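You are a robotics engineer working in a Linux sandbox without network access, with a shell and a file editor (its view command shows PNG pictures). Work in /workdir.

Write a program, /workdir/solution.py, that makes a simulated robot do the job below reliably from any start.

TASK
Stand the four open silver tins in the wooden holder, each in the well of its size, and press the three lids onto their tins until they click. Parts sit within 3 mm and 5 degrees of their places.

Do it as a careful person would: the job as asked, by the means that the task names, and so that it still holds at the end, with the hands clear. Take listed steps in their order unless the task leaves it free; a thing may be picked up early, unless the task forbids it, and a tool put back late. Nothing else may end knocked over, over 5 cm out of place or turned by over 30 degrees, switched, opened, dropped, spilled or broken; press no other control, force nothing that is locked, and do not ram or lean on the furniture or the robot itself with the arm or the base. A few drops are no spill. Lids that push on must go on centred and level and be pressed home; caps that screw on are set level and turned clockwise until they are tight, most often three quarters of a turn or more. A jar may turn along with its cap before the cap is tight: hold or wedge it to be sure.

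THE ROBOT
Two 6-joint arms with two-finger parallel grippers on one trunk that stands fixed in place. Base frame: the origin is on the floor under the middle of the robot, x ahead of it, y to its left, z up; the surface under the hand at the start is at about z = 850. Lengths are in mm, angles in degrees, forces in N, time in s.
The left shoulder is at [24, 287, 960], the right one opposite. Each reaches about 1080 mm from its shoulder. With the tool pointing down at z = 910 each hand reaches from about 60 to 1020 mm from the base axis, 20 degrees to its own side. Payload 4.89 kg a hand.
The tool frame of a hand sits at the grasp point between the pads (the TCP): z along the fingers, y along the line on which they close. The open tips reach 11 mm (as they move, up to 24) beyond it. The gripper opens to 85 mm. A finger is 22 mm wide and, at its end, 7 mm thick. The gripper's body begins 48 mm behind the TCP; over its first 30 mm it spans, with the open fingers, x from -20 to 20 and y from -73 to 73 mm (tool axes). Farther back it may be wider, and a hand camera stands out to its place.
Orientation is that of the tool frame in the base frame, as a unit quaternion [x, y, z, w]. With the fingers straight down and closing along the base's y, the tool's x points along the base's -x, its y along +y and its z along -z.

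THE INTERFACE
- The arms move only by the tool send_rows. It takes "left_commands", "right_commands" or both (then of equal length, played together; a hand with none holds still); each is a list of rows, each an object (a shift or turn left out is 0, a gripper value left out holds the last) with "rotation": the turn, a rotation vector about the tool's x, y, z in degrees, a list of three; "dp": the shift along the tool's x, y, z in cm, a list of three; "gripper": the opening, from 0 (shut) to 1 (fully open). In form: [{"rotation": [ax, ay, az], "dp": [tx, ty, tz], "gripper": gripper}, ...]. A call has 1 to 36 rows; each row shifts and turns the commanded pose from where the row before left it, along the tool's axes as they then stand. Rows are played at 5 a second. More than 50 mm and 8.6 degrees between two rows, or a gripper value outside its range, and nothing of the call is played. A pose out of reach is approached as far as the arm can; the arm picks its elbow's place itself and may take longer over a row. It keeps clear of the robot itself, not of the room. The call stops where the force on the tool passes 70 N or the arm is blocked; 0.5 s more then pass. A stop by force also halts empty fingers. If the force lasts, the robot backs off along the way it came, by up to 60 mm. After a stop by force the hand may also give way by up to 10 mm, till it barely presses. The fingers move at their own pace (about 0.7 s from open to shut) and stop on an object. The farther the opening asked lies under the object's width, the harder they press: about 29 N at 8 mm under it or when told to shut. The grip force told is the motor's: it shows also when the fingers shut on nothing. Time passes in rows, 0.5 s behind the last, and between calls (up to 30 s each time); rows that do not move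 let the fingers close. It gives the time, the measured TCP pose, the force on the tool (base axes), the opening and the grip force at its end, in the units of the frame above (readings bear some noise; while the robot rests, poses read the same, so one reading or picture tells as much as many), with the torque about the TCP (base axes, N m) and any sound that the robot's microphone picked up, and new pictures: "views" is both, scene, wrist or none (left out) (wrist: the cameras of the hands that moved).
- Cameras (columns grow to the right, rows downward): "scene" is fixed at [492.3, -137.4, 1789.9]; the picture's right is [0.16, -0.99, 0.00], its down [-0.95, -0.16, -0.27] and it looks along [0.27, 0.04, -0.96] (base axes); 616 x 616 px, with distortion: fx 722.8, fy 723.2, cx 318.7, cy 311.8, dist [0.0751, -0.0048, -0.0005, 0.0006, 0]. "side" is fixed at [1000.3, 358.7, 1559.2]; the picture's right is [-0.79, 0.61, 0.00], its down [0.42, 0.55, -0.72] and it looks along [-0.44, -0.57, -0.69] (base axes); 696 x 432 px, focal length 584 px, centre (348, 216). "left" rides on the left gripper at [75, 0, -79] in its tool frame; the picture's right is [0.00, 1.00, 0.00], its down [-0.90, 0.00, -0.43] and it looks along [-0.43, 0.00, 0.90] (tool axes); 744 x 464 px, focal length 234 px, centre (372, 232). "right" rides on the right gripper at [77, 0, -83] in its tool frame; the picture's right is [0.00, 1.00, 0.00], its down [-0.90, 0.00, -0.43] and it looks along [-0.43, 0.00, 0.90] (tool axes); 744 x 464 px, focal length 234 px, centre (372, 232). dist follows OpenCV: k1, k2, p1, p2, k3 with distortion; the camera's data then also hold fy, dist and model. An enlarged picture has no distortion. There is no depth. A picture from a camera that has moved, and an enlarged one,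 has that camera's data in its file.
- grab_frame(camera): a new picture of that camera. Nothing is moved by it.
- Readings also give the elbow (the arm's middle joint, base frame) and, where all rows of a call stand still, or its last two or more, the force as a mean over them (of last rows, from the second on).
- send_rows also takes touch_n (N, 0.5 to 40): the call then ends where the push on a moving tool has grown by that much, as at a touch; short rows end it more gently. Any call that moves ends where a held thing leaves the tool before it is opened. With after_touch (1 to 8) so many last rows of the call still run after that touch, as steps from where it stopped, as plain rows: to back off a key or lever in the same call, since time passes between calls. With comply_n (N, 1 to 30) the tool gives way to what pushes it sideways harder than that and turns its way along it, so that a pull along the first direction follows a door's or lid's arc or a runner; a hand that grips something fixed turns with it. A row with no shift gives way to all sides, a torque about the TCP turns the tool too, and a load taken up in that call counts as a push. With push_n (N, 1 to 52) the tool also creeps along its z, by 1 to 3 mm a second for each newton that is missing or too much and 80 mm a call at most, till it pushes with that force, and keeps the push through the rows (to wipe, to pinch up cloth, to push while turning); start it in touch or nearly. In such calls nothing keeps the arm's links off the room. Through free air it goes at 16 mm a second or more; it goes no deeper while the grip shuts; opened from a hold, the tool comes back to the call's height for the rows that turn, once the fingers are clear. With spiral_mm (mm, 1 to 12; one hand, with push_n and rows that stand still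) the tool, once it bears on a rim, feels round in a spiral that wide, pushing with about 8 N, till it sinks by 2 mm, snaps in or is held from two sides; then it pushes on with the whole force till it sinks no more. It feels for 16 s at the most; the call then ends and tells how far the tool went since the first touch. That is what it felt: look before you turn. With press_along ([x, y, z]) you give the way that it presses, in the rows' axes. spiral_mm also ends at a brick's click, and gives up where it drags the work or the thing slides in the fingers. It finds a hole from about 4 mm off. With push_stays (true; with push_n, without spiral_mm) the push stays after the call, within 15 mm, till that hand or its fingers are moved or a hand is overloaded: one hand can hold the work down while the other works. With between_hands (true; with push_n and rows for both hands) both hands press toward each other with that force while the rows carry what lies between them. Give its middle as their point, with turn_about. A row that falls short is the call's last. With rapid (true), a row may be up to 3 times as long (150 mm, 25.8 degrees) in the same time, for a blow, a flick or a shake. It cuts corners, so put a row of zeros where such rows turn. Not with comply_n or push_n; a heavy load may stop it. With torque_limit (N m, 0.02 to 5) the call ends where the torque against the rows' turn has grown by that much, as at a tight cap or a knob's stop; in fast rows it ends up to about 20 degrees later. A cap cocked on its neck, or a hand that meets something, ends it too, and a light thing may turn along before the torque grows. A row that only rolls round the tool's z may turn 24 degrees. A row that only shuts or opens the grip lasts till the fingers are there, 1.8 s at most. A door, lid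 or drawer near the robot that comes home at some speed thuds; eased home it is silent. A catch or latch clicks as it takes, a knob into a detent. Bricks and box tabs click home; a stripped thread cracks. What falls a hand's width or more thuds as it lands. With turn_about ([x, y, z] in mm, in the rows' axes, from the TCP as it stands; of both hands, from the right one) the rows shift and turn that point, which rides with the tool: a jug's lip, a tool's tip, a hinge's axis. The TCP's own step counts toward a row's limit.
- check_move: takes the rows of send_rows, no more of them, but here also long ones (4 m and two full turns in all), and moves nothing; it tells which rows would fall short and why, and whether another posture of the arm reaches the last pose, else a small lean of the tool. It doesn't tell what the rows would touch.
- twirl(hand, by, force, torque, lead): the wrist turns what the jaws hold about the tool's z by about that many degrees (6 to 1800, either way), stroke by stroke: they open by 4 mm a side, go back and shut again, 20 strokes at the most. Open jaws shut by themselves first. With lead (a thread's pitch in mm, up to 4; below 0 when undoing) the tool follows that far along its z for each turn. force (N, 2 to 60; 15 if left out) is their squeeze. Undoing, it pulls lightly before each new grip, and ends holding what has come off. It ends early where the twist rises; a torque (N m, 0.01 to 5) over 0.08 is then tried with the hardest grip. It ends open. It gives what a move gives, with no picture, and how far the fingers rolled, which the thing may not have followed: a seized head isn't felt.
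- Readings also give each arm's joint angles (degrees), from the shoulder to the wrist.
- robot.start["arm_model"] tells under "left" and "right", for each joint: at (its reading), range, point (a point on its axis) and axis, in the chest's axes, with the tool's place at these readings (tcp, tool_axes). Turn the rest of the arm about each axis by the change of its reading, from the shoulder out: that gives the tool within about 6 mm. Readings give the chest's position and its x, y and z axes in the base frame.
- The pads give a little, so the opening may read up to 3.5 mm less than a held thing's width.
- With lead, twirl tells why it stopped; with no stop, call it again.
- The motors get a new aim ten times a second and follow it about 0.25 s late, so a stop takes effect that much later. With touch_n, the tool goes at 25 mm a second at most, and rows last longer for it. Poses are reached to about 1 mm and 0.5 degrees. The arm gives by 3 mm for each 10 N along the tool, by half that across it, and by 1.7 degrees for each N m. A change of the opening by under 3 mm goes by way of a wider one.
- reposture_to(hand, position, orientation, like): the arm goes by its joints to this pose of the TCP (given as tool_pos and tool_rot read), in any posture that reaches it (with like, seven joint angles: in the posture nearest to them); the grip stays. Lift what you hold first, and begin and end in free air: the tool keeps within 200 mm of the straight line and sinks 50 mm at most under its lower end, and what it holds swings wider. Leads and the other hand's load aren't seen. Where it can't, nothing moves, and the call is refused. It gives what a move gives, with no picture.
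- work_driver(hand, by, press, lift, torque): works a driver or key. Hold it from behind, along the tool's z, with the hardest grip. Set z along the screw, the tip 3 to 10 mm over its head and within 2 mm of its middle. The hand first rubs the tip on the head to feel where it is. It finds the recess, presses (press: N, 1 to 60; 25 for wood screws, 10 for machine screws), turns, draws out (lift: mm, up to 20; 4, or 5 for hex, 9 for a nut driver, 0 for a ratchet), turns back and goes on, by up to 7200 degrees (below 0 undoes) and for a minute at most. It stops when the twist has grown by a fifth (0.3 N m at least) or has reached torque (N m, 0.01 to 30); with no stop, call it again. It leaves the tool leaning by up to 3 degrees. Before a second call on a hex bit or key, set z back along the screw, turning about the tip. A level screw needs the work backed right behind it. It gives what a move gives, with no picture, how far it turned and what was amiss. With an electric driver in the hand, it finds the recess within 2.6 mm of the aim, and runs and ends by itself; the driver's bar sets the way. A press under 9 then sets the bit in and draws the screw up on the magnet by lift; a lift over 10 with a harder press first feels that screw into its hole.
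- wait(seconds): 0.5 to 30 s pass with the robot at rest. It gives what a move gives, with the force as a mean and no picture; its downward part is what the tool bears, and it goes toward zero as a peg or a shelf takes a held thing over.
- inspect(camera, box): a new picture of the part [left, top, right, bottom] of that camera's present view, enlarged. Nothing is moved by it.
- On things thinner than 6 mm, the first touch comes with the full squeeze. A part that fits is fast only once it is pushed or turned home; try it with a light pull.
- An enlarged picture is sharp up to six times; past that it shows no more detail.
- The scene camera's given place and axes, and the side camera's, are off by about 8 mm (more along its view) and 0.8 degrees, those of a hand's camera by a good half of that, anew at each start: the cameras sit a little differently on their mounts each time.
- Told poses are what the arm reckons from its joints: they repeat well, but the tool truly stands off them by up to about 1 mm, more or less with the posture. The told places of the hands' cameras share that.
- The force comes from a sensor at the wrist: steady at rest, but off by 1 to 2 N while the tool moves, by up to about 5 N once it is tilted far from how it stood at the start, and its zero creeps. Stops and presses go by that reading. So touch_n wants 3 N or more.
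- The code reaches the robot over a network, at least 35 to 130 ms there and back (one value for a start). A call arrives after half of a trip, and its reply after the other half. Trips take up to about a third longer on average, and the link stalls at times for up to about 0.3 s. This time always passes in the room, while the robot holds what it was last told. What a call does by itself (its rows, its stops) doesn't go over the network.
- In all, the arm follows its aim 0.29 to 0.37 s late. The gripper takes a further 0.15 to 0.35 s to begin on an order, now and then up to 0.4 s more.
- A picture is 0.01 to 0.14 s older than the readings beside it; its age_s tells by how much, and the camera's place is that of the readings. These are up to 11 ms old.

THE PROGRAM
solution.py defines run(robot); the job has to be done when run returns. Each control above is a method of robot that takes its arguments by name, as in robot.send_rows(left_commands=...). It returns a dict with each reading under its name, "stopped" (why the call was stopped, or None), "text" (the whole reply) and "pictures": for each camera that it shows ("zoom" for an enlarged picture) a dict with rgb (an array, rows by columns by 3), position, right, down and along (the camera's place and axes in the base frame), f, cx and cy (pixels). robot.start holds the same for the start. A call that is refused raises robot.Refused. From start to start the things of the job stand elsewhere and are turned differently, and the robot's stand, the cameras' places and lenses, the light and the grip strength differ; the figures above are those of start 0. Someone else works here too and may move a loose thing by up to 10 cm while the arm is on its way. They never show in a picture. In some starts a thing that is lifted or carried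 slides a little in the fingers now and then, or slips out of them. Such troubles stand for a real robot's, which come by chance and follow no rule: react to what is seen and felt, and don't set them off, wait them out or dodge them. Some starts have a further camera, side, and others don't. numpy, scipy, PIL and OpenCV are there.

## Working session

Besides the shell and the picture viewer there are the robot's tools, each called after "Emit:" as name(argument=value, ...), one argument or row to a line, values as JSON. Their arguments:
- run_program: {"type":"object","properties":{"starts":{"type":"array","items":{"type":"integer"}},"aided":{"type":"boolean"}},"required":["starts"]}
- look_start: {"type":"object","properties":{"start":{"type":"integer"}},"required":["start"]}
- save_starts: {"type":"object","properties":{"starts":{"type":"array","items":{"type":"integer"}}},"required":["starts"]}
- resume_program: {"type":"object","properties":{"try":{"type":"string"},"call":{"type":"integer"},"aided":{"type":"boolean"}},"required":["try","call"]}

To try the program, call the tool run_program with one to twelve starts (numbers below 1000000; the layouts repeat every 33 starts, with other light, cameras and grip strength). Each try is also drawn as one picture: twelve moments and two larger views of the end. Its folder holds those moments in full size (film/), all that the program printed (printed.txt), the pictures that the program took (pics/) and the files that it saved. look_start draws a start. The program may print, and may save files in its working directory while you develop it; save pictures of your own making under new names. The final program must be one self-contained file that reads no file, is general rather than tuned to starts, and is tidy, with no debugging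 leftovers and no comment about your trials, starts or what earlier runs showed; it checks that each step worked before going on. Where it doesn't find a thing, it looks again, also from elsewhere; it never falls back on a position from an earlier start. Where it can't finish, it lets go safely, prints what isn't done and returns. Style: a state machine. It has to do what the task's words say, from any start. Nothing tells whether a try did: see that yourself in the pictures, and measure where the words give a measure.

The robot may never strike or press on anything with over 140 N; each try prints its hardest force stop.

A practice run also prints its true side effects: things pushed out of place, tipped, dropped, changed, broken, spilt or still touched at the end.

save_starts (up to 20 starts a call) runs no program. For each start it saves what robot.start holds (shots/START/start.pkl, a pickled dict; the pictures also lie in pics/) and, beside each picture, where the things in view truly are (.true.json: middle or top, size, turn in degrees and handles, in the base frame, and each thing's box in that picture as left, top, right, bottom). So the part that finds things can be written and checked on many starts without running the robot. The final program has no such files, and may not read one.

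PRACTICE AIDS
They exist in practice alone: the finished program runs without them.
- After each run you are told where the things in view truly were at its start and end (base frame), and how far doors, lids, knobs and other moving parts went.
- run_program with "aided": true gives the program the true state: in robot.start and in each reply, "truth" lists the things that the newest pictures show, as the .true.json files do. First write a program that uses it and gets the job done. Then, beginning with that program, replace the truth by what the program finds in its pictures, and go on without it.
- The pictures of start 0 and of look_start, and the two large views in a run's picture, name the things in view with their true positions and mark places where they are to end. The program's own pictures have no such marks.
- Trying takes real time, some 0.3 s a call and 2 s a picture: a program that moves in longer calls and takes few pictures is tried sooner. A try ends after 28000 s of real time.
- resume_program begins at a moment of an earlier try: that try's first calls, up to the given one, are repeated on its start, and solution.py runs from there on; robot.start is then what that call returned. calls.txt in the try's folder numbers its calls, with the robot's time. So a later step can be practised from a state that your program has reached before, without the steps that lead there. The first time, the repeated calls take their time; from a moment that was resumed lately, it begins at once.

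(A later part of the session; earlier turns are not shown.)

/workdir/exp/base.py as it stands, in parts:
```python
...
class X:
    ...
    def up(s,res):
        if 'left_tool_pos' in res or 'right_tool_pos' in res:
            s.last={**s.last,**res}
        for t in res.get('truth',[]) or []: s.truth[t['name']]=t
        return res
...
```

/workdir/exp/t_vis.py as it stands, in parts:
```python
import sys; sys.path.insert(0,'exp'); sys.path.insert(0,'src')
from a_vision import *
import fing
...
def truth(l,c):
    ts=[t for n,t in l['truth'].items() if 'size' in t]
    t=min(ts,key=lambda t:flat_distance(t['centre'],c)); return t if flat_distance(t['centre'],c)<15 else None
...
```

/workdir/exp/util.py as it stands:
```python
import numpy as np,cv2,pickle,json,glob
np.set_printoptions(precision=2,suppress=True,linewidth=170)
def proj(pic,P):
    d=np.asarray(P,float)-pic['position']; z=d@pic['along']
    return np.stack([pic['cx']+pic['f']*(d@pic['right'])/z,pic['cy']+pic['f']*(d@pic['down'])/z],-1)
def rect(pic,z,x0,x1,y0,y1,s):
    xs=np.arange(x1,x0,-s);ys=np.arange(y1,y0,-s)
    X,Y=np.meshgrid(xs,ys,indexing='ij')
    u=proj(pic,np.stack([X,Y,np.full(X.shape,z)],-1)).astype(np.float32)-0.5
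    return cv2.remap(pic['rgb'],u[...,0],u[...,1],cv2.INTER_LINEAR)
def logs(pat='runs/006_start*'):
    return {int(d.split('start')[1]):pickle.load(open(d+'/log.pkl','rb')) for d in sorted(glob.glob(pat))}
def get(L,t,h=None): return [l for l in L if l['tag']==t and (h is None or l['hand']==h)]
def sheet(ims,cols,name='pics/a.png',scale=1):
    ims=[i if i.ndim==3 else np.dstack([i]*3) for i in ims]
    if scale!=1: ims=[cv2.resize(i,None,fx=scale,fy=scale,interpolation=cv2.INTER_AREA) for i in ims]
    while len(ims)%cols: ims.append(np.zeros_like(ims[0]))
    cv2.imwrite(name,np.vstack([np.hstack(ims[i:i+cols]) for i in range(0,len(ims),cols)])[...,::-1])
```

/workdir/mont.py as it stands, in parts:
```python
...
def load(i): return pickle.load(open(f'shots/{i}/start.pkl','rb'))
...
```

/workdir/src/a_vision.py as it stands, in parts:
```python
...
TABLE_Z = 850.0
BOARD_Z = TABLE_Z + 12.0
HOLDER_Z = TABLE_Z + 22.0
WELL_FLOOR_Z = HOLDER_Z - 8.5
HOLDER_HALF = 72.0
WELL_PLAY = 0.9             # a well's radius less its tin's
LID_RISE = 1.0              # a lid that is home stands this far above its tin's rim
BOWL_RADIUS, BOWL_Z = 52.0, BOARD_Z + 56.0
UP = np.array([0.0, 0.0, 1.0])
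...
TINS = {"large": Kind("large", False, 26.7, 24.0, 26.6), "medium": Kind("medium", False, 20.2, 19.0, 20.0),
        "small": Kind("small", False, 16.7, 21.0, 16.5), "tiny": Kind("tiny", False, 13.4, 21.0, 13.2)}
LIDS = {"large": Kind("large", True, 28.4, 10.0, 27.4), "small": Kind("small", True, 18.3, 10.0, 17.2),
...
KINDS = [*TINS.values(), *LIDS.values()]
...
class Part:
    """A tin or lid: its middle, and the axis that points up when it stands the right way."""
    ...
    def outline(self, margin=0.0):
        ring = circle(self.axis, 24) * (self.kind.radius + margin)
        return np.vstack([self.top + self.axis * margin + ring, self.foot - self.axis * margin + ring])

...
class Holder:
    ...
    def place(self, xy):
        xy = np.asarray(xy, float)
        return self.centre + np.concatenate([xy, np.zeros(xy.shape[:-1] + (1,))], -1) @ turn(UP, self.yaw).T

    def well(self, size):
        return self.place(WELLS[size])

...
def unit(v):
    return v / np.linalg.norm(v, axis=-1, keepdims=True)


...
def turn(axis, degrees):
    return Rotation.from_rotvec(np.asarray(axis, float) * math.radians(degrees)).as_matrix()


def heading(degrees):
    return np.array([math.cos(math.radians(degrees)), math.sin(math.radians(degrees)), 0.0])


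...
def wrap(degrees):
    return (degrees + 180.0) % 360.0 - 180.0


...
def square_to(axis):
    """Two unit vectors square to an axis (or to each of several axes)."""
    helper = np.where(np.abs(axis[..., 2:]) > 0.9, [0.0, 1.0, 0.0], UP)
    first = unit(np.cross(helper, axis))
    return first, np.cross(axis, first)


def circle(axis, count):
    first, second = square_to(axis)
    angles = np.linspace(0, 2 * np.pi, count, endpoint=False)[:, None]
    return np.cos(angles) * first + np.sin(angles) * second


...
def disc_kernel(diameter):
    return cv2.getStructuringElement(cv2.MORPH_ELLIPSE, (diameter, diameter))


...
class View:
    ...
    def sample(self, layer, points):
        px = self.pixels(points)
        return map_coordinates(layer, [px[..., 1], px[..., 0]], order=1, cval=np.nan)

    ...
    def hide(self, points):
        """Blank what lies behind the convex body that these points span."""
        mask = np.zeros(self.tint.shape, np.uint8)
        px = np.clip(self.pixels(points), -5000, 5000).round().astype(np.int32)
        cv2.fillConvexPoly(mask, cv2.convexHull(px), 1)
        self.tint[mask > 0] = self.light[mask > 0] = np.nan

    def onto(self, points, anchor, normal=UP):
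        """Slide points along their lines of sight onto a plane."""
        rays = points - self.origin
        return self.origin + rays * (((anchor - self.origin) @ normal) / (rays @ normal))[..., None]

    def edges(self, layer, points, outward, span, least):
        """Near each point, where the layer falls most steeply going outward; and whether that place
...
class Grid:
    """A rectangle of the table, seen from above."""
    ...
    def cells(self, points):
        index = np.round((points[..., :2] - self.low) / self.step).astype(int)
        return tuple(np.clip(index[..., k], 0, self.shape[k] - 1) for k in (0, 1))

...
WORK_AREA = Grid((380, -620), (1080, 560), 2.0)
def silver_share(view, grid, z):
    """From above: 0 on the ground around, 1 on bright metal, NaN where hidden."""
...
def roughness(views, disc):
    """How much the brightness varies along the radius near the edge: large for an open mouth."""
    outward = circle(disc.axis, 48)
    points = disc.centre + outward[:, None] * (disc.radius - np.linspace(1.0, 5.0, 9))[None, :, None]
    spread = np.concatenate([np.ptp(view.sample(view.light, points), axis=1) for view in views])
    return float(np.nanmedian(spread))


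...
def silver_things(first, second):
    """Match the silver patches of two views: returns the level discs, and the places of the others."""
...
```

View /workdir/start0/pics/000_side.png

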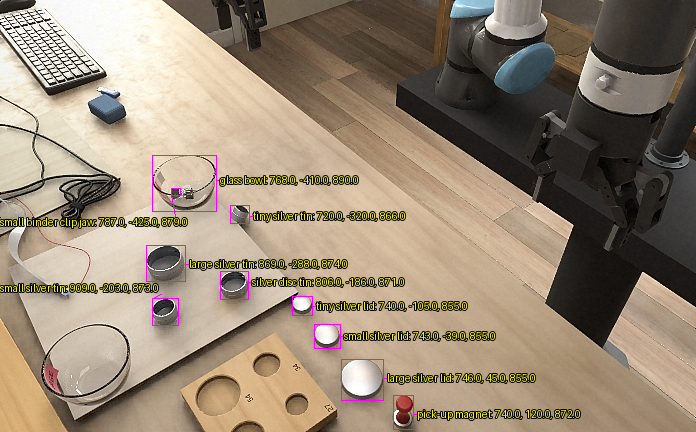

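```bash
cd /workdir && cat exp/e2.py && python3 -c "
import sys; sys.path.insert(0,'exp')
from util import *
L=pickle.load(open('runs/005_start29/log.pkl','rb'))
print([(l['tag'],l['hand']) for l in L])
ims=[l['pic']['rgb'] for l in L if 'held' in l['tag'] or 'placed' in l['tag']]
sheet(ims[:12],3,scale=0.6)
"; cat shots/0/pics/000_side.true.json | head -80
```

```text
def run(robot):
    x=X(robot); h='right'
    try: main(x,h)
    finally: x.save()
def main(x,h):
    H=np.array([775,45.])
    W={'tiny silver tin':(-36,36),'small silver tin':(-36,-36),'large silver tin':(36,-36),'silver disc tin':(36,36)}
    off={'tiny silver tin':(0,0),'small silver tin':(1.5,0),'large silver tin':(0,2.5),'silver disc tin':(0,0)}
    x.move(h,[620,-200,980],orient())
    for n,w in W.items():
        print('==',n); t=x.truth[n]; c=np.array(t['centre']); D=t['size'][0]; ht=t['size'][2]
        lean=5 if 'disc' in n else 0
        R=orient(20,lean); ax=R[:,2]
        P=np.array([c[0],c[1],862+ht-7])-ax*tip(D)
        x.move(h,P+[0,0,45],R,g=D+14,hold=2)
        x.move(h,P,R,step=5,touch_n=4,hold=2)
        x.grip(h,0,2)
        x.move(h,P+[0,0,40],R,step=10)
        Q=np.array([*(H+w+off[n]),872+ht-7])-ax*tip(D)
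        x.move(h,Q+[0,0,30],R,quiet=True)
        x.move(h,Q+[0,0,4],R,step=10,hold=3)
        x.at(h,[*(H+w),880],80,n+' held')
        x.move(h,Q+[0,0,-14],R,step=1,touch_n=4)
        dz=x.pose(h)[0][2]-Q[2]; print('   sunk',dz)
        if dz>-4:
            x.push(h,3,push_n=10,spiral_mm=4,press_along=list(R.T@[0,0,-1]))
            print('   sunk',x.pose(h)[0][2]-Q[2])
            x.move(h,x.cmd[h][0],hold=3)
        x.grip(h,D+10,2)
        x.move(h,x.cmd[h][0]+[0,0,45],step=15)
        x.at(h,[*(H+w),880],80,n+' placed'); print(x.truth[n])
    for n,mode in [('tiny',0),('small',1),('large',2)]:
        print('==',n,'lid'); t=x.truth[n+' silver lid']; c=np.array(t['centre']); D=t['size'][0]
        R=orient(70); ax=R[:,2]
        P=np.array([c[0],c[1],852])-ax*tip(D)
        x.move(h,P+[0,0,65],R,g=D+12,hold=2,quiet=True)
        x.move(h,P,R,step=5,touch_n=4,hold=2)
        x.grip(h,0,2)
        x.move(h,P+[0,0,55],R,step=10,quiet=True)
        tin=x.truth[n+' silver tin']; top=tin['foot_top_z'][1]; R=orient(20)
        Q=np.array([*(H+W[n+' silver tin']),top+2])-ax*tip(D)
        x.move(h,Q+[0,0,20],R,quiet=True)
        x.move(h,Q+[0,0,4],R,step=10,hold=3)
        x.at(h,[*Q[:2],top+5],80,n+' lid held')
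        x.move(h,Q+[0,0,-14],R,step=1,touch_n=4)
        dz=x.pose(h)[0][2]-Q[2]; print('   sunk',dz)
        if mode==0:
            for k in range(14):
                r=x.move(h,x.cmd[h][0]+[0,0,-1],hold=2)
                if r[h+'_ft_force'][2]>35: break
            x.move(h,x.pose(h)[0]+[0,0,1],hold=1)
        elif mode==1:
            x.push(h,3,push_n=25,spiral_mm=3)
        else:
            for f in (10,20,30): x.push(h,6,push_n=f)
        print('   sunk',x.pose(h)[0][2]-Q[2])
        x.grip(h,D+10,2)
        x.move(h,x.cmd[h][0]+[0,0,40],step=15,g=D+10)
        x.at(h,[*Q[:2],top],80,n+' lid placed'); print(x.truth[n+' silver lid'],x.truth[n+' silver tin'])
        x.grip(h,0,2)
        x.move(h,[*Q[:2],top+24-5],step=2,touch_n=4); print('   top',x.pose(h)[0][2]-24.1)
        for f in (15,30,45): x.push(h,6,push_n=f)
        x.move(h,x.cmd[h][0]+[0,0,40],step=15)
        x.grip(h,85,1)
        x.at(h,[*Q[:2],top],80,n+' lid pressed'); print(x.truth[n+' silver lid'],x.truth[n+' silver tin'])
    x.move(h,[620,-200,1000],orient())
[('tiny silver tin held', 'right'), ('tiny silver tin placed', 'right'), ('small silver tin held', 'right'), ('small silver tin placed', 'right'), ('large silver tin held', 'right'), ('large silver tin placed', 'right'), ('silver disc tin held', 'right'), ('silver disc tin placed', 'right'), ('tiny lid held', 'right'), ('tiny lid placed', 'right'), ('tiny lid pressed', 'right'), ('small lid held', 'right'), ('small lid placed', 'right'), ('small lid pressed', 'right'), ('large lid held', 'right'), ('large lid placed', 'right'), ('large lid pressed', 'right')]
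{"time_s": 0.0, "things": [{"name": "tiny silver tin", "centre": [720.0, -320.0, 866.0], "size": [27.0, 27.0, 21.0], "yaw": -80.0, "tilt": 37, "foot_top_z": [848.0, 884.0], "box": [230, 205, 249, 223]}, {"name": "small silver tin", "centre": [909.0, -203.0, 873.0], "size": [33.0, 33.0, 21.0], "yaw": -95.0, "tilt": 0, "foot_top_z": [862.0, 883.0], "box": [152, 298, 178, 325]}, {"name": "silver disc tin", "centre": [806.0, -186.0, 871.0], "size": [40.0, 40.0, 19.0], "yaw": 37.0, "tilt": 0, "foot_top_z": [862.0, 881.0], "box": [220, 271, 248, 299]}, {"name": "large silver tin", "centre": [869.0, -288.0, 874.0], "size": [54.0, 54.0, 24.0], "yaw": -28.0, "tilt": 0, "foot_top_z": [862.0, 886.0], "box": [146, 245, 185, 281]}, {"name": "tiny silver lid", "centre": [740.0, -105.0, 855.0], "size": [30.0, 30.0, 10.0], "yaw": -90.0, "tilt": 0, "foot_top_z": [850.0, 860.0], "box": [292, 296, 312, 315]}, {"name": "small silver lid", "centre": [743.0, -39.0, 855.0], "size": [36.0, 36.0, 10.0], "yaw": -75.0, "tilt": 0, "foot_top_z": [850.0, 860.0], "box": [314, 324, 340, 348]}, {"name": "large silver lid", "centre": [746.0, 45.0, 855.0], "size": [57.0, 57.0, 10.0], "yaw": -108.0, "tilt": 0, "foot_top_z": [850.0, 860.0], "box": [341, 359, 383, 400]}, {"name": "glass bowl", "centre": [768.0, -410.0, 890.0], "size": [105.0, 105.0, 56.0], "yaw": -95.0, "tilt": 0, "foot_top_z": [862.0, 918.0], "box": [152, 155, 216, 211]}, {"name": "small binder clip lever", "centre": [771.0, -420.0, 879.0], "moves": "turns", "axis": [0.32, 0.95, 0.03], "pivot": [781.0, -423.0, 878.0], "now": -0.0, "shut_open": [0.0, 160.0]}, {"name": "small binder clip lever", "centre": [771.0, -420.0, 876.0], "moves": "turns", "axis": [-0.32, -0.95, -0.03], "pivot": [781.0, -423.0, 876.0], "now": -0.0, "shut_open": [0.0, 160.0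]}, {"name": "small binder clip jaw", "centre": [767.0, -414.0, 874.0], "moves": "turns", "axis": [-0.42, -0.91, 0.0], "pivot": [762.0, -412.0, 876.0], "now": -0.0, "shut_open": [0.0, 38.0]}, {"name": "small binder clip", "centre": [766.0, -414.0, 872.0], "size": [19.0, 12.0, 8.0], "yaw": -115.0, "tilt": 3, "foot_top_z": [867.0, 876.0]}, {"name": "small binder clip jaw", "centre": [787.0, -425.0, 879.0], "moves": "turns", "axis": [0.32, 0.95, 0.03], "pivot": [792.0, -427.0, 881.0], "now": -0.0, "shut_open": [0.0, 38.0], "box": [171, 188, 180, 195]}, {"name": "small binder clip", "centre": [787.0, -425.0, 877.0], "size": [19.0, 12.0, 8.0], "yaw": 71.0, "tilt": 3, "foot_top_z": [872.0, 882.0]}, {"name": "pick-up magnet", "centre": [740.0, 120.0, 872.0], "size": [25.0, 25.0, 45.0], "yaw": -90.0, "tilt": 0, "foot_top_z": [850.0, 895.0], "box": [393, 395, 413, 429]}, {"name": "kitchen scale tare button", "centre": [764.0, 195.0, 869.0], "handles": [[764.0, 195.0, 871.0]], "moves": "slides", "axis": [0.0, 0.0, -1.0], "now": -0.0, "shut_open": [0.0, 2.0]}]}
```

View /workdir/pics/a.png

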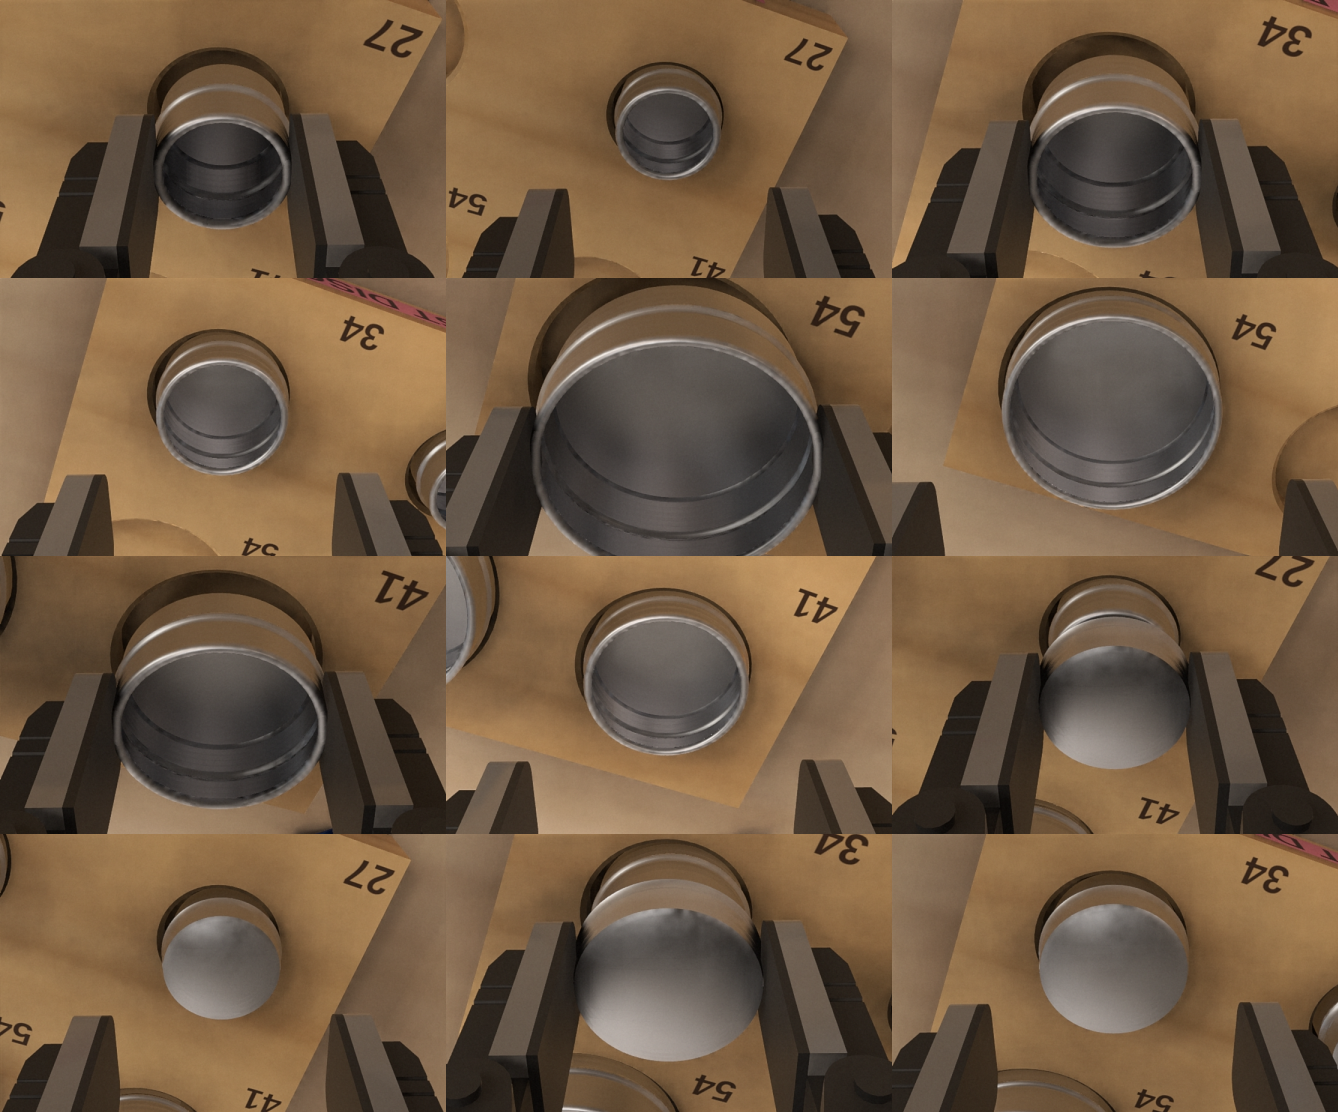

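```bash
cd /workdir && python3 -c "
import sys; sys.path.insert(0,'exp')
from util import *
A=logs()
ims=[]
for s in (0,9,17):
    L=A[s]
    ims+=[get(L,'survey0','right')[0]['pic']['rgb'],get(L,'tiny silver tin 135')[0]['pic']['rgb'],get(L,'tiny silver tin 65')[0]['pic']['rgb']]
sheet(ims,3,scale=0.75)
S=pickle.load(open('shots/0/start.pkl','rb'))
print(S['arm_model']['right'])
"

```

```text
{'at': [-15.56, 6.58, 0.0, 86.7, 93.37, 89.97, -15.52], 'range': [[-170.0, 170.0], [-95.0, 112.0], [0.0, 0.0], [2.0, 164.0], [-66.0, 273.0], [-170.0, 170.0], [-175.0, 175.0]], 'point': [[60.0, -420.0, 0.0], [97.0, -287.1, 0.0], [97.0, -287.1, 0.0], [108.8, -426.3, 422.2], [485.8, -531.3, 399.8], [519.9, -408.9, 399.8], [616.4, -435.8, 300.0]], 'axis': [[0.0, 0.0, 1.0], [0.2682, 0.9634, 0.0], [0.0, 0.0, 0.0], [0.2682, 0.9634, 0.0], [-0.2682, -0.9634, 0.0], [-0.9634, 0.2682, -0.0017], [0.0018, 0.0, -1.0]], 'slides': [False, False, False, False, False, False, False], 'tcp': [616.6, -435.8, 157.9], 'tool_axes': [[-1.0, 0.0006, -0.0018], [0.0006, 1.0, 0.0], [0.0018, 0.0, -1.0]]}
```

View /workdir/pics/a.png

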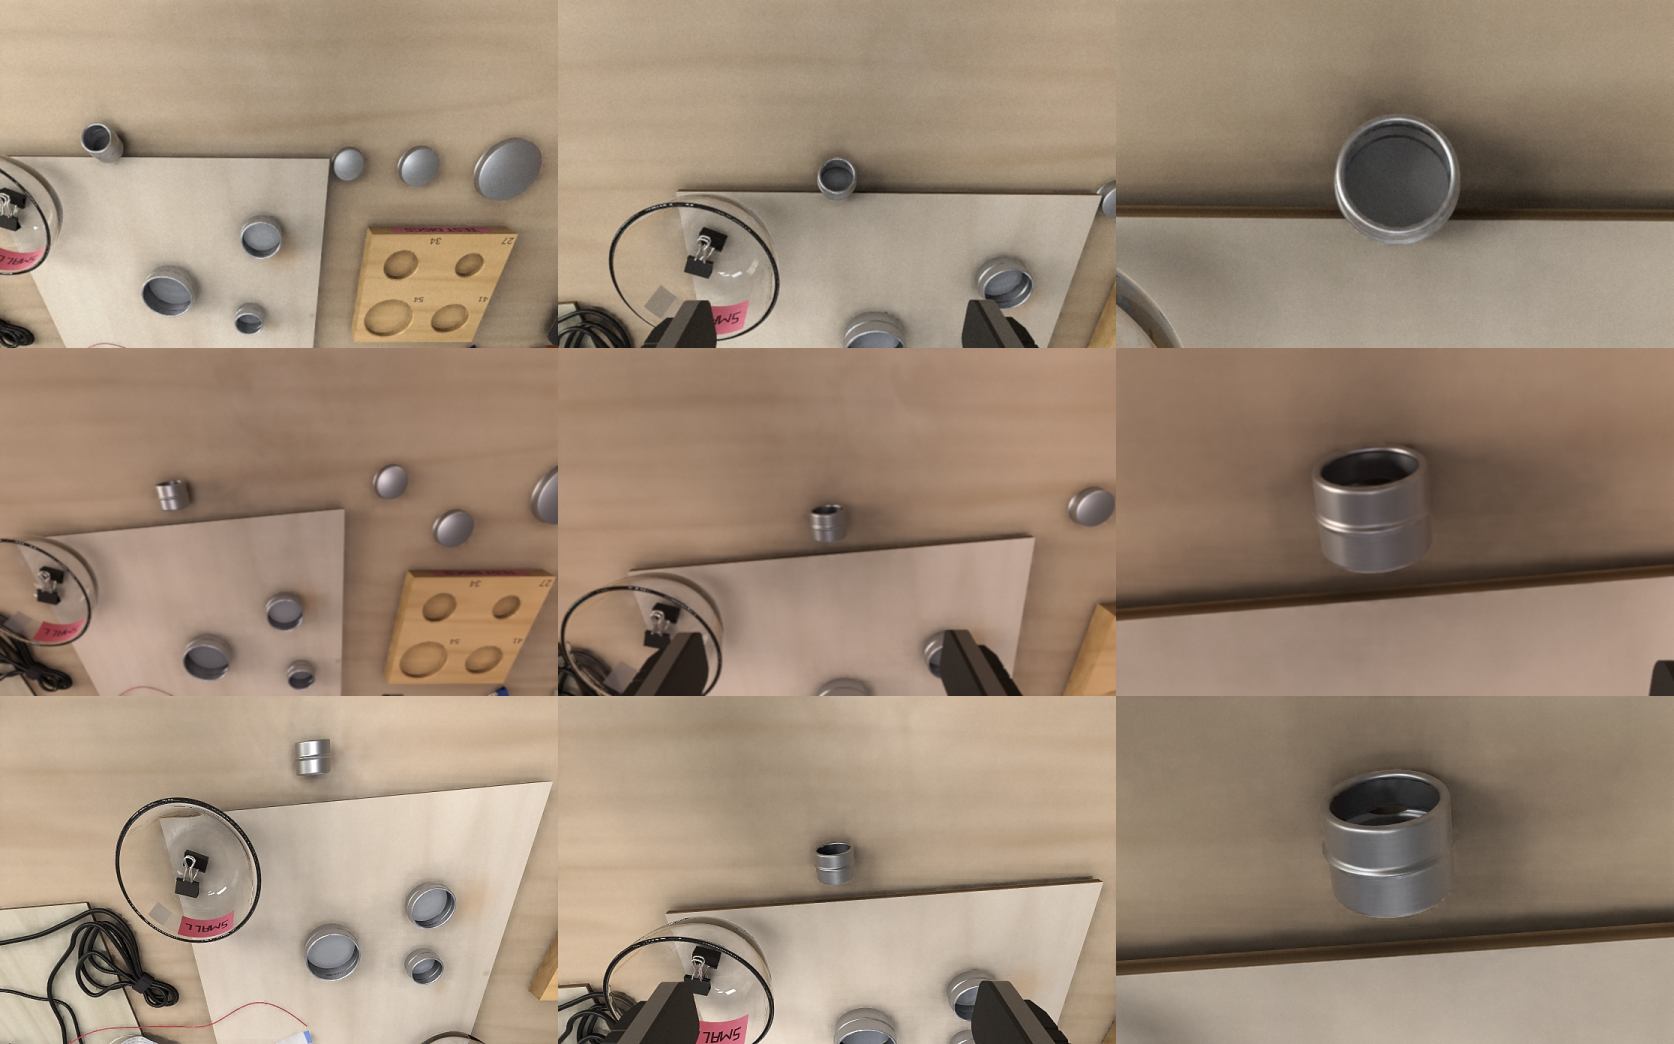

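```bash
cd /workdir && cat > src/b_things.py <<'EOF'


def resting_heights(kind):
    """The heights at which the underside of a level part can rest."""
    grounds = [TABLE_Z, BOARD_Z, HOLDER_Z]
    if kind.is_lid:
        return grounds + [WELL_FLOOR_Z + TINS[kind.size].height + LID_RISE - kind.height]
    return grounds + [WELL_FLOOR_Z]


def level_parts(views, disc):
    """What a level disc could be, each with its misfit: any tin or lid, either way up."""
    openness = (roughness(views, disc) - 0.3) / 0.06
    for kind in KINDS:
        for upright in (True, False):
            is_open = upright != kind.is_lid
            radius = kind.face_radius if upright else kind.radius - (0.0 if is_open else 1.0)
            rest = min(resting_heights(kind), key=lambda z: abs(z + kind.height - disc.centre[2]))
            misfit = (((disc.radius - radius) / 0.6) ** 2 + ((rest + kind.height - disc.centre[2]) / 3.0) ** 2
                      + min(9.0, max(0.0, 1 - openness if is_open else 1 + openness) ** 2) + (0.0 if upright else 3.0))
            top = np.mean([view.onto(disc.centre, UP * (rest + kind.height)) for view in views], axis=0)
            yield Part(kind, top - UP * kind.height / 2, UP if upright else -UP, misfit)


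def surface(kind, centres, axes):
    """For each pose of a part, points on it with their normals, areas, and whether they lie in its opening."""
    angles = np.linspace(0, 2 * np.pi, 20, endpoint=False)
    ring = np.stack([np.cos(angles), np.sin(angles), np.zeros(20)], 1)
    points = [ring * kind.radius + UP * kind.height * z for z in (-0.375, -0.125, 0.125, 0.375)]
    normals, areas = [ring] * 4, [np.pi * kind.radius * kind.height / 40] * 4
    for end in (1, -1):
        points += [ring * kind.radius * math.sqrt(share) + UP * end * kind.height / 2 for share in (0.17, 0.5, 0.83)]
        normals += [np.tile(UP * end, (20, 1))] * 3
        areas += [np.pi * kind.radius ** 2 / 60] * 3
    points, normals = np.vstack(points), np.vstack(normals)
    frames = np.stack([*square_to(axes), axes], 1)
    opening = normals[:, 2] == (-1 if kind.is_lid else 1)
    return centres[:, None] + points @ frames, normals @ frames, np.repeat(areas, 20), opening


def fit_tipped(views, kind, place):
    """Find the pose of a part that isn't level. Its walls are mirrors: they look silver where they
    reflect the ceiling and like wood where they reflect the table."""
    grid = Grid(place[:2] - 90, place[:2] + 90, 1.5)
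    shares = [np.clip(silver_share(view, grid, place[2]), 0.0, 1.2) for view in views]

    def likeness(centres, axes):
        points, normals, areas, opening = surface(kind, centres, axes)
        total = 0.0
        for view, share in zip(views, shares):
            sight = unit(points - view.origin)
            facing = np.maximum(0.0, -np.sum(sight * normals, -1))
            skyward = np.clip((sight[..., 2] + 2 * facing * normals[..., 2] + 0.3) / 0.5, 0, 1)
            expected = np.where(opening, 1.0, 0.25 + 0.75 * skyward)
            seen = share[grid.cells(view.onto(points, place))]
            total = total + np.nansum(areas * facing * expected * (2 * seen - expected), axis=1)
        return total

    random = np.random.default_rng(1)
    centres, axes = place + random.normal(0, 4, (1200, 3)), unit(random.normal(size=(1200, 3)))
    for spread in (1.0, 0.8, 0.6, 0.45, 0.3, 0.2, 0.15, 0.1):
        best = np.argsort(-likeness(centres, axes))[:40].repeat(10)
        centres = centres[best] + random.normal(0, 2.5 * spread, (400, 3))
        axes = unit(axes[best] + random.normal(0, 0.2 * spread, (400, 3)))
    scores = likeness(centres, axes)
    part = Part(kind, centres[scores.argmax()], axes[scores.argmax()])
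    around = np.linalg.norm(grid.points(place[2]) - place, axis=-1) < 40
    silver = sum(np.nansum(share[around & (share > 0.4)] ** 2) * grid.step ** 2 * unit(view.origin - place)[2]
                 for view, share in zip(views, shares))
    return replace(part, misfit=1 - scores.max() / max(silver, 1.0))


def holder_outline(view, holder):
    """Points on the holder's silhouette, with their outward directions."""
    along = np.linspace(-0.85, 0.85, 18)[:, None] * HOLDER_HALF
    points, outward = [], []
    for side in range(4):
        normal, tangent = heading(holder.yaw + 90 * side), heading(holder.yaw + 90 * side + 90)
        middle = holder.centre + normal * HOLDER_HALF
        if (view.origin - middle) @ normal < 0:
            points.append(middle + along * tangent)
            outward.append(np.tile(normal, (len(along), 1)))
    return np.vstack(points), np.vstack(outward)


def well_contrast(views, holder):
    """How well the wells' rims show where this pose of the holder has them."""
    outward, contrast = circle(UP, 48), []
    for size, tin in TINS.items():
        radii = tin.radius + WELL_PLAY + np.linspace(-2.5, 2.5, 6)
        points = holder.well(size) + outward[:, None] * radii[None, :, None]
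        contrast += [np.ptp(view.sample(view.light, points), axis=1) for view in views]
    return float(np.nanmean(contrast))


def find_holder(views):
    """Find the orange square, and turn it by quarters till the wells match."""
    points = WORK_AREA.points(HOLDER_Z)
    orange = np.all([view.sample(view.tint, points) < -0.13 for view in views], axis=0).astype(np.uint8)
    orange = cv2.morphologyEx(cv2.morphologyEx(orange, cv2.MORPH_CLOSE, disc_kernel(3)), cv2.MORPH_OPEN, disc_kernel(5))
    for contour in cv2.findContours(orange, cv2.RETR_EXTERNAL, cv2.CHAIN_APPROX_NONE)[0]:
        (column, row), sides, angle = cv2.minAreaRect(contour)
        if np.abs(np.array(sides) * WORK_AREA.step - 2 * HOLDER_HALF).max() < 14:
            centre = np.array([*(WORK_AREA.low + np.array([row, column]) * WORK_AREA.step), HOLDER_Z])
            holder = fit_holder(views, Holder(centre, -angle), (8.0, 3.0)) or Holder(centre, -angle)
            turns = [replace(holder, yaw=wrap(holder.yaw + 90 * k)) for k in range(4)]
            return max(turns, key=lambda turned: well_contrast(views, turned))
    return None


def fit_holder(views, holder, spans):
    """Refine the holder's pose on those edges of its top that stand against the table."""
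    for span in spans:
        found, outward = [], []
        for view in views:
            points, normals = holder_outline(view, holder)
            edge, _, good = view.edges(-view.tint, points, normals, span, 0.02)
            found.append(edge[good])
            outward.append(normals[good])
        found, outward = np.vstack(found), np.vstack(outward)
        if len(found) < 16 or np.linalg.eigvalsh(outward[:, :2].T @ outward[:, :2])[0] < 6:
            return None

        def misses(change):
            normals = outward @ turn(UP, change[2]).T
            return np.sum((found - holder.centre - [*change[:2], 0.0]) * normals, axis=1) - HOLDER_HALF

        fit = least_squares(misses, np.zeros(3), loss="cauchy", f_scale=0.2 + 0.1 * span)
        holder = Holder(holder.centre + [*fit.x[:2], 0.0], holder.yaw + fit.x[2])
    return holder if np.median(np.abs(fit.fun)) < 1.5 else None


def find_bowls(views):
    """The middles of the glass bowls, found by the thin dark line of their rims."""
    points = WORK_AREA.points(BOWL_Z)
    size = int(BOWL_RADIUS / WORK_AREA.step) + 2
    offsets = np.hypot(*np.mgrid[-size:size + 1, -size:size + 1]) * WORK_AREA.step
    ring = (np.abs(offsets - BOWL_RADIUS) < WORK_AREA.step / 2).astype(np.float32)
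    lines, seen = [], []
    for view in views:
        light = view.sample(view.light, points)
        dark = cv2.morphologyEx(np.nan_to_num(light).astype(np.float32), cv2.MORPH_BLACKHAT, disc_kernel(5))
        lines.append(cv2.dilate(((dark > 0.25) & np.isfinite(light)).astype(np.float32), disc_kernel(3)))
        seen.append(np.isfinite(light).astype(np.float32))
    hits, in_sight = (cv2.filter2D(np.mean(maps, axis=0), -1, ring / ring.sum()) for maps in (lines, seen))
    share, bowls = hits / np.maximum(in_sight, 0.4), []
    while share.max() > 0.75:
        bowls.append(points[np.unravel_index(share.argmax(), share.shape)])
        share[np.linalg.norm(points - bowls[-1], axis=-1) < 1.5 * BOWL_RADIUS] = 0
    return bowls


def ground_heights(views):
    """A height map of what lies about: bare table, flat things such as the board, and the red magnet."""
    tints = np.array([view.sample(view.tint, WORK_AREA.points(BOARD_Z)) for view in views])
    lights = np.array([view.sample(view.light, WORK_AREA.points(BOARD_Z)) for view in views])
    hidden = np.isnan(tints)
    unlike_table = (np.abs(tints) > 0.1) | (lights < np.nanmedian(lights) - 0.9)
    covered = (unlike_table | hidden).all(0) & ~hidden.all(0)
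    heights = np.where(cv2.medianBlur(covered.astype(np.uint8), 3), BOARD_Z, TABLE_Z)
    red = np.all([view.sample(view.tint, WORK_AREA.points(MAGNET_Z - 8)) < -0.6 for view in views], axis=0)
    red = cv2.dilate(cv2.morphologyEx(red.astype(np.uint8), cv2.MORPH_OPEN, disc_kernel(5)), disc_kernel(7))
    return np.where(hidden.all(0), np.nan, np.where(red, MAGNET_Z, heights))
EOF
sed -i 's/^BOWL_RADIUS, BOWL_Z = 52.0, BOARD_Z + 56.0/BOWL_RADIUS, BOWL_Z = 52.0, BOARD_Z + 56.0\nMAGNET_Z = TABLE_Z + 46.0/' src/a_vision.py
sed -i 's/Kind("small", False, 16.7, 21.0, 16.5), "tiny": Kind("tiny", False, 13.4, 21.0, 13.2)/Kind("small", False, 16.7, 21.0, 16.4), "tiny": Kind("tiny", False, 13.4, 21.0, 13.1)/' src/a_vision.py
cat > exp/lib.py <<'EOF'
import glob
exec(compile(''.join(open(f).read() for f in sorted(glob.glob('/workdir/src/[a-z]_*.py'))),'sol','exec'))
EOF
sed -i 's/^from a_vision import \*/from lib import */' exp/t_vis.py
cat > exp/t2.py <<'EOF'
import sys; sys.path.insert(0,'exp')
from t_vis import *
ims=[]
for s,L in A.items():
    T=L[-1]['truth']; H0=np.array(T['pick-up magnet']['centre'])+[135,-125,0]; H0[2]=872
    for h in('right','left'):
        a,b=get(L,'survey0',h)[0],get(L,'survey1',h)[0]; V=[view(s,a),view(s,b)]; t0=time.time()
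        H=find_holder(V); B=find_bowls(V)
        print(s,h,'holder',H and (H.centre-H0,round(H.yaw,2),[round(well_contrast(V,replace(H,yaw=H.yaw+90*k)),3) for k in range(4)]),'bowls',B,T['glass bowl']['centre'])
        for tag in('holder 135','holder 65'):
            for l in get(L,tag,h):
                F=fit_holder([view(s,l)],Holder(H0+[2,-2,0],1.),(6,2)); print('     ',tag,F and (F.centre-H0,round(F.yaw,2)))
        D,O=silver_things(*V)
        for d in D:
            P=sorted(level_parts(V,d),key=lambda p:p.misfit); t=truth(b,d.centre)
            ok=t and t['name'].replace('silver ','').replace('disc','medium')==str(P[0].kind) and P[0].tilt==0
            if not ok or P[1].misfit-P[0].misfit<4 or P[0].misfit>4: print('     ',t and t['name'],[(str(p.kind),p.tilt,round(p.misfit,1)) for p in P[:2]])
            if ok:
                for v in V: v.hide(P[0].outline(3))
        G=ground_heights(V); im=np.nan_to_num((G-840)*4.5).clip(0,255).astype(np.uint8)
        for c in B: cv2.circle(im,tuple(int(k) for k in WORK_AREA.cells(c))[::-1],26,255)
        ims.append(im)
sheet(ims,3)
EOF
python3 exp/t2.py quat
```

```text
0 right holder (array([1.75, 3.34, 0.  ]), np.float64(-0.59), [0.293, 0.135, 0.152, 0.145]) bowls [] [1025.0, -158.0, 890.0]
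      holder 135 (array([ 0.94, -0.11,  0.  ]), np.float64(-0.19))
      holder 65 (array([ 1.63, -0.22,  0.  ]), np.float64(0.03))
0 left holder (array([ 0.09, -1.25,  0.  ]), np.float64(-0.14), [0.491, 0.155, 0.138, 0.17]) bowls [] [1025.0, -158.0, 890.0]
      holder 135 (array([-0.31,  1.42,  0.  ]), np.float64(-0.37))
      holder 65 (array([-0.08,  1.08,  0.  ]), np.float64(-0.33))
14 right holder None bowls [array([ 732., -276.,  918.])] [985.0, -20.0, 890.0]
      holder 135 (array([-0.55, -0.43,  0.  ]), np.float64(0.06))
      holder 65 (array([-0.3,  0.3,  0. ]), np.float64(-0.2))
      None [('large lid', 0.0, np.float64(17.4)), ('large tin', 180.0, np.float64(23.5))]
14 left holder (array([1.49, 0.45, 0.  ]), np.float64(-0.1), [0.366, 0.125, 0.148, 0.156]) bowls [] [985.0, -20.0, 890.0]
      holder 135 (array([ 0.56, -1.25,  0.  ]), np.float64(-0.25))
      holder 65 (array([ 0.52, -0.95,  0.  ]), np.float64(-0.14))
15 right holder (array([1.22, 1.91, 0.  ]), np.float64(-0.23), [0.305, 0.129, 0.141, 0.148]) bowls [] [1031.0, -160.0, 890.0]
      holder 135 (array([1.17, 0.79, 0.  ]), np.float64(-0.36))
      holder 65 (array([0.71, 0.45, 0.  ]), np.float64(-0.17))
15 left holder (array([ 1.86, -1.05,  0.  ]), np.float64(-0.34), [0.45, 0.168, 0.151, 0.181]) bowls [] [1031.0, -160.0, 890.0]
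      holder 135 (array([ 1.19, -0.38,  0.  ]), np.float64(-0.13))
      holder 65 (array([1.32, 1.13, 0.  ]), np.float64(-0.18))
17 right holder None bowls [array([ 750., -236.,  918.])] [981.0, 40.0, 890.0]
      holder 135 (array([2.23, 1.4 , 0.  ]), np.float64(-0.17))
      holder 65 (array([ 1.86, -0.19,  0.  ]), np.float64(-0.24))
17 left holder (array([0.6 , 0.37, 0.  ]), np.float64(-0.21), [0.423, 0.13, 0.155, 0.172]) bowls [] [981.0, 40.0, 890.0]
      holder 135 (array([ 0.71, -0.8 ,  0.  ]), np.float64(-0.09))
      holder 65 (array([-0.14,  0.21,  0.  ]), np.float64(0.18))
22 right holder (array([-1.6 ,  0.02,  0.  ]), np.float64(-0.17), [0.385, 0.12, 0.14, 0.14]) bowls [] [970.0, -111.0, 890.0]
      holder 135 (array([-1.4 , -0.46,  0.  ]), np.float64(-0.19))
      holder 65 (array([-1.61, -0.5 ,  0.  ]), np.float64(-0.07))
22 left holder (array([ 0.41, -1.03,  0.  ]), np.float64(-0.1), [0.502, 0.134, 0.136, 0.192]) bowls [] [970.0, -111.0, 890.0]
      holder 135 (array([ 0.36, -0.89,  0.  ]), np.float64(-0.2))
      holder 65 (array([ 0.58, -0.72,  0.  ]), np.float64(-0.05))
9 right holder (array([-1.54,  1.36,  0.  ]), np.float64(-0.41), [0.307, 0.107, 0.118, 0.119]) bowls [] [1031.0, -110.0, 890.0]
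      holder 135 (array([-0.68, -0.99,  0.  ]), np.float64(0.08))
      holder 65 (array([-0.13,  0.26,  0.  ]), np.float64(-0.37))
9 left holder (array([ 0.26, -1.69,  0.  ]), np.float64(-0.09), [0.543, 0.141, 0.12, 0.178]) bowls [] [1031.0, -110.0, 890.0]
      holder 135 (array([ 0.77, -0.99,  0.  ]), np.float64(-0.04))
      holder 65 (array([ 0.76, -1.05,  0.  ]), np.float64(0.0))
      small silver tin [('tiny lid', 180.0, np.float64(3.3)), ('small tin', 0.0, np.float64(6.8))]
```

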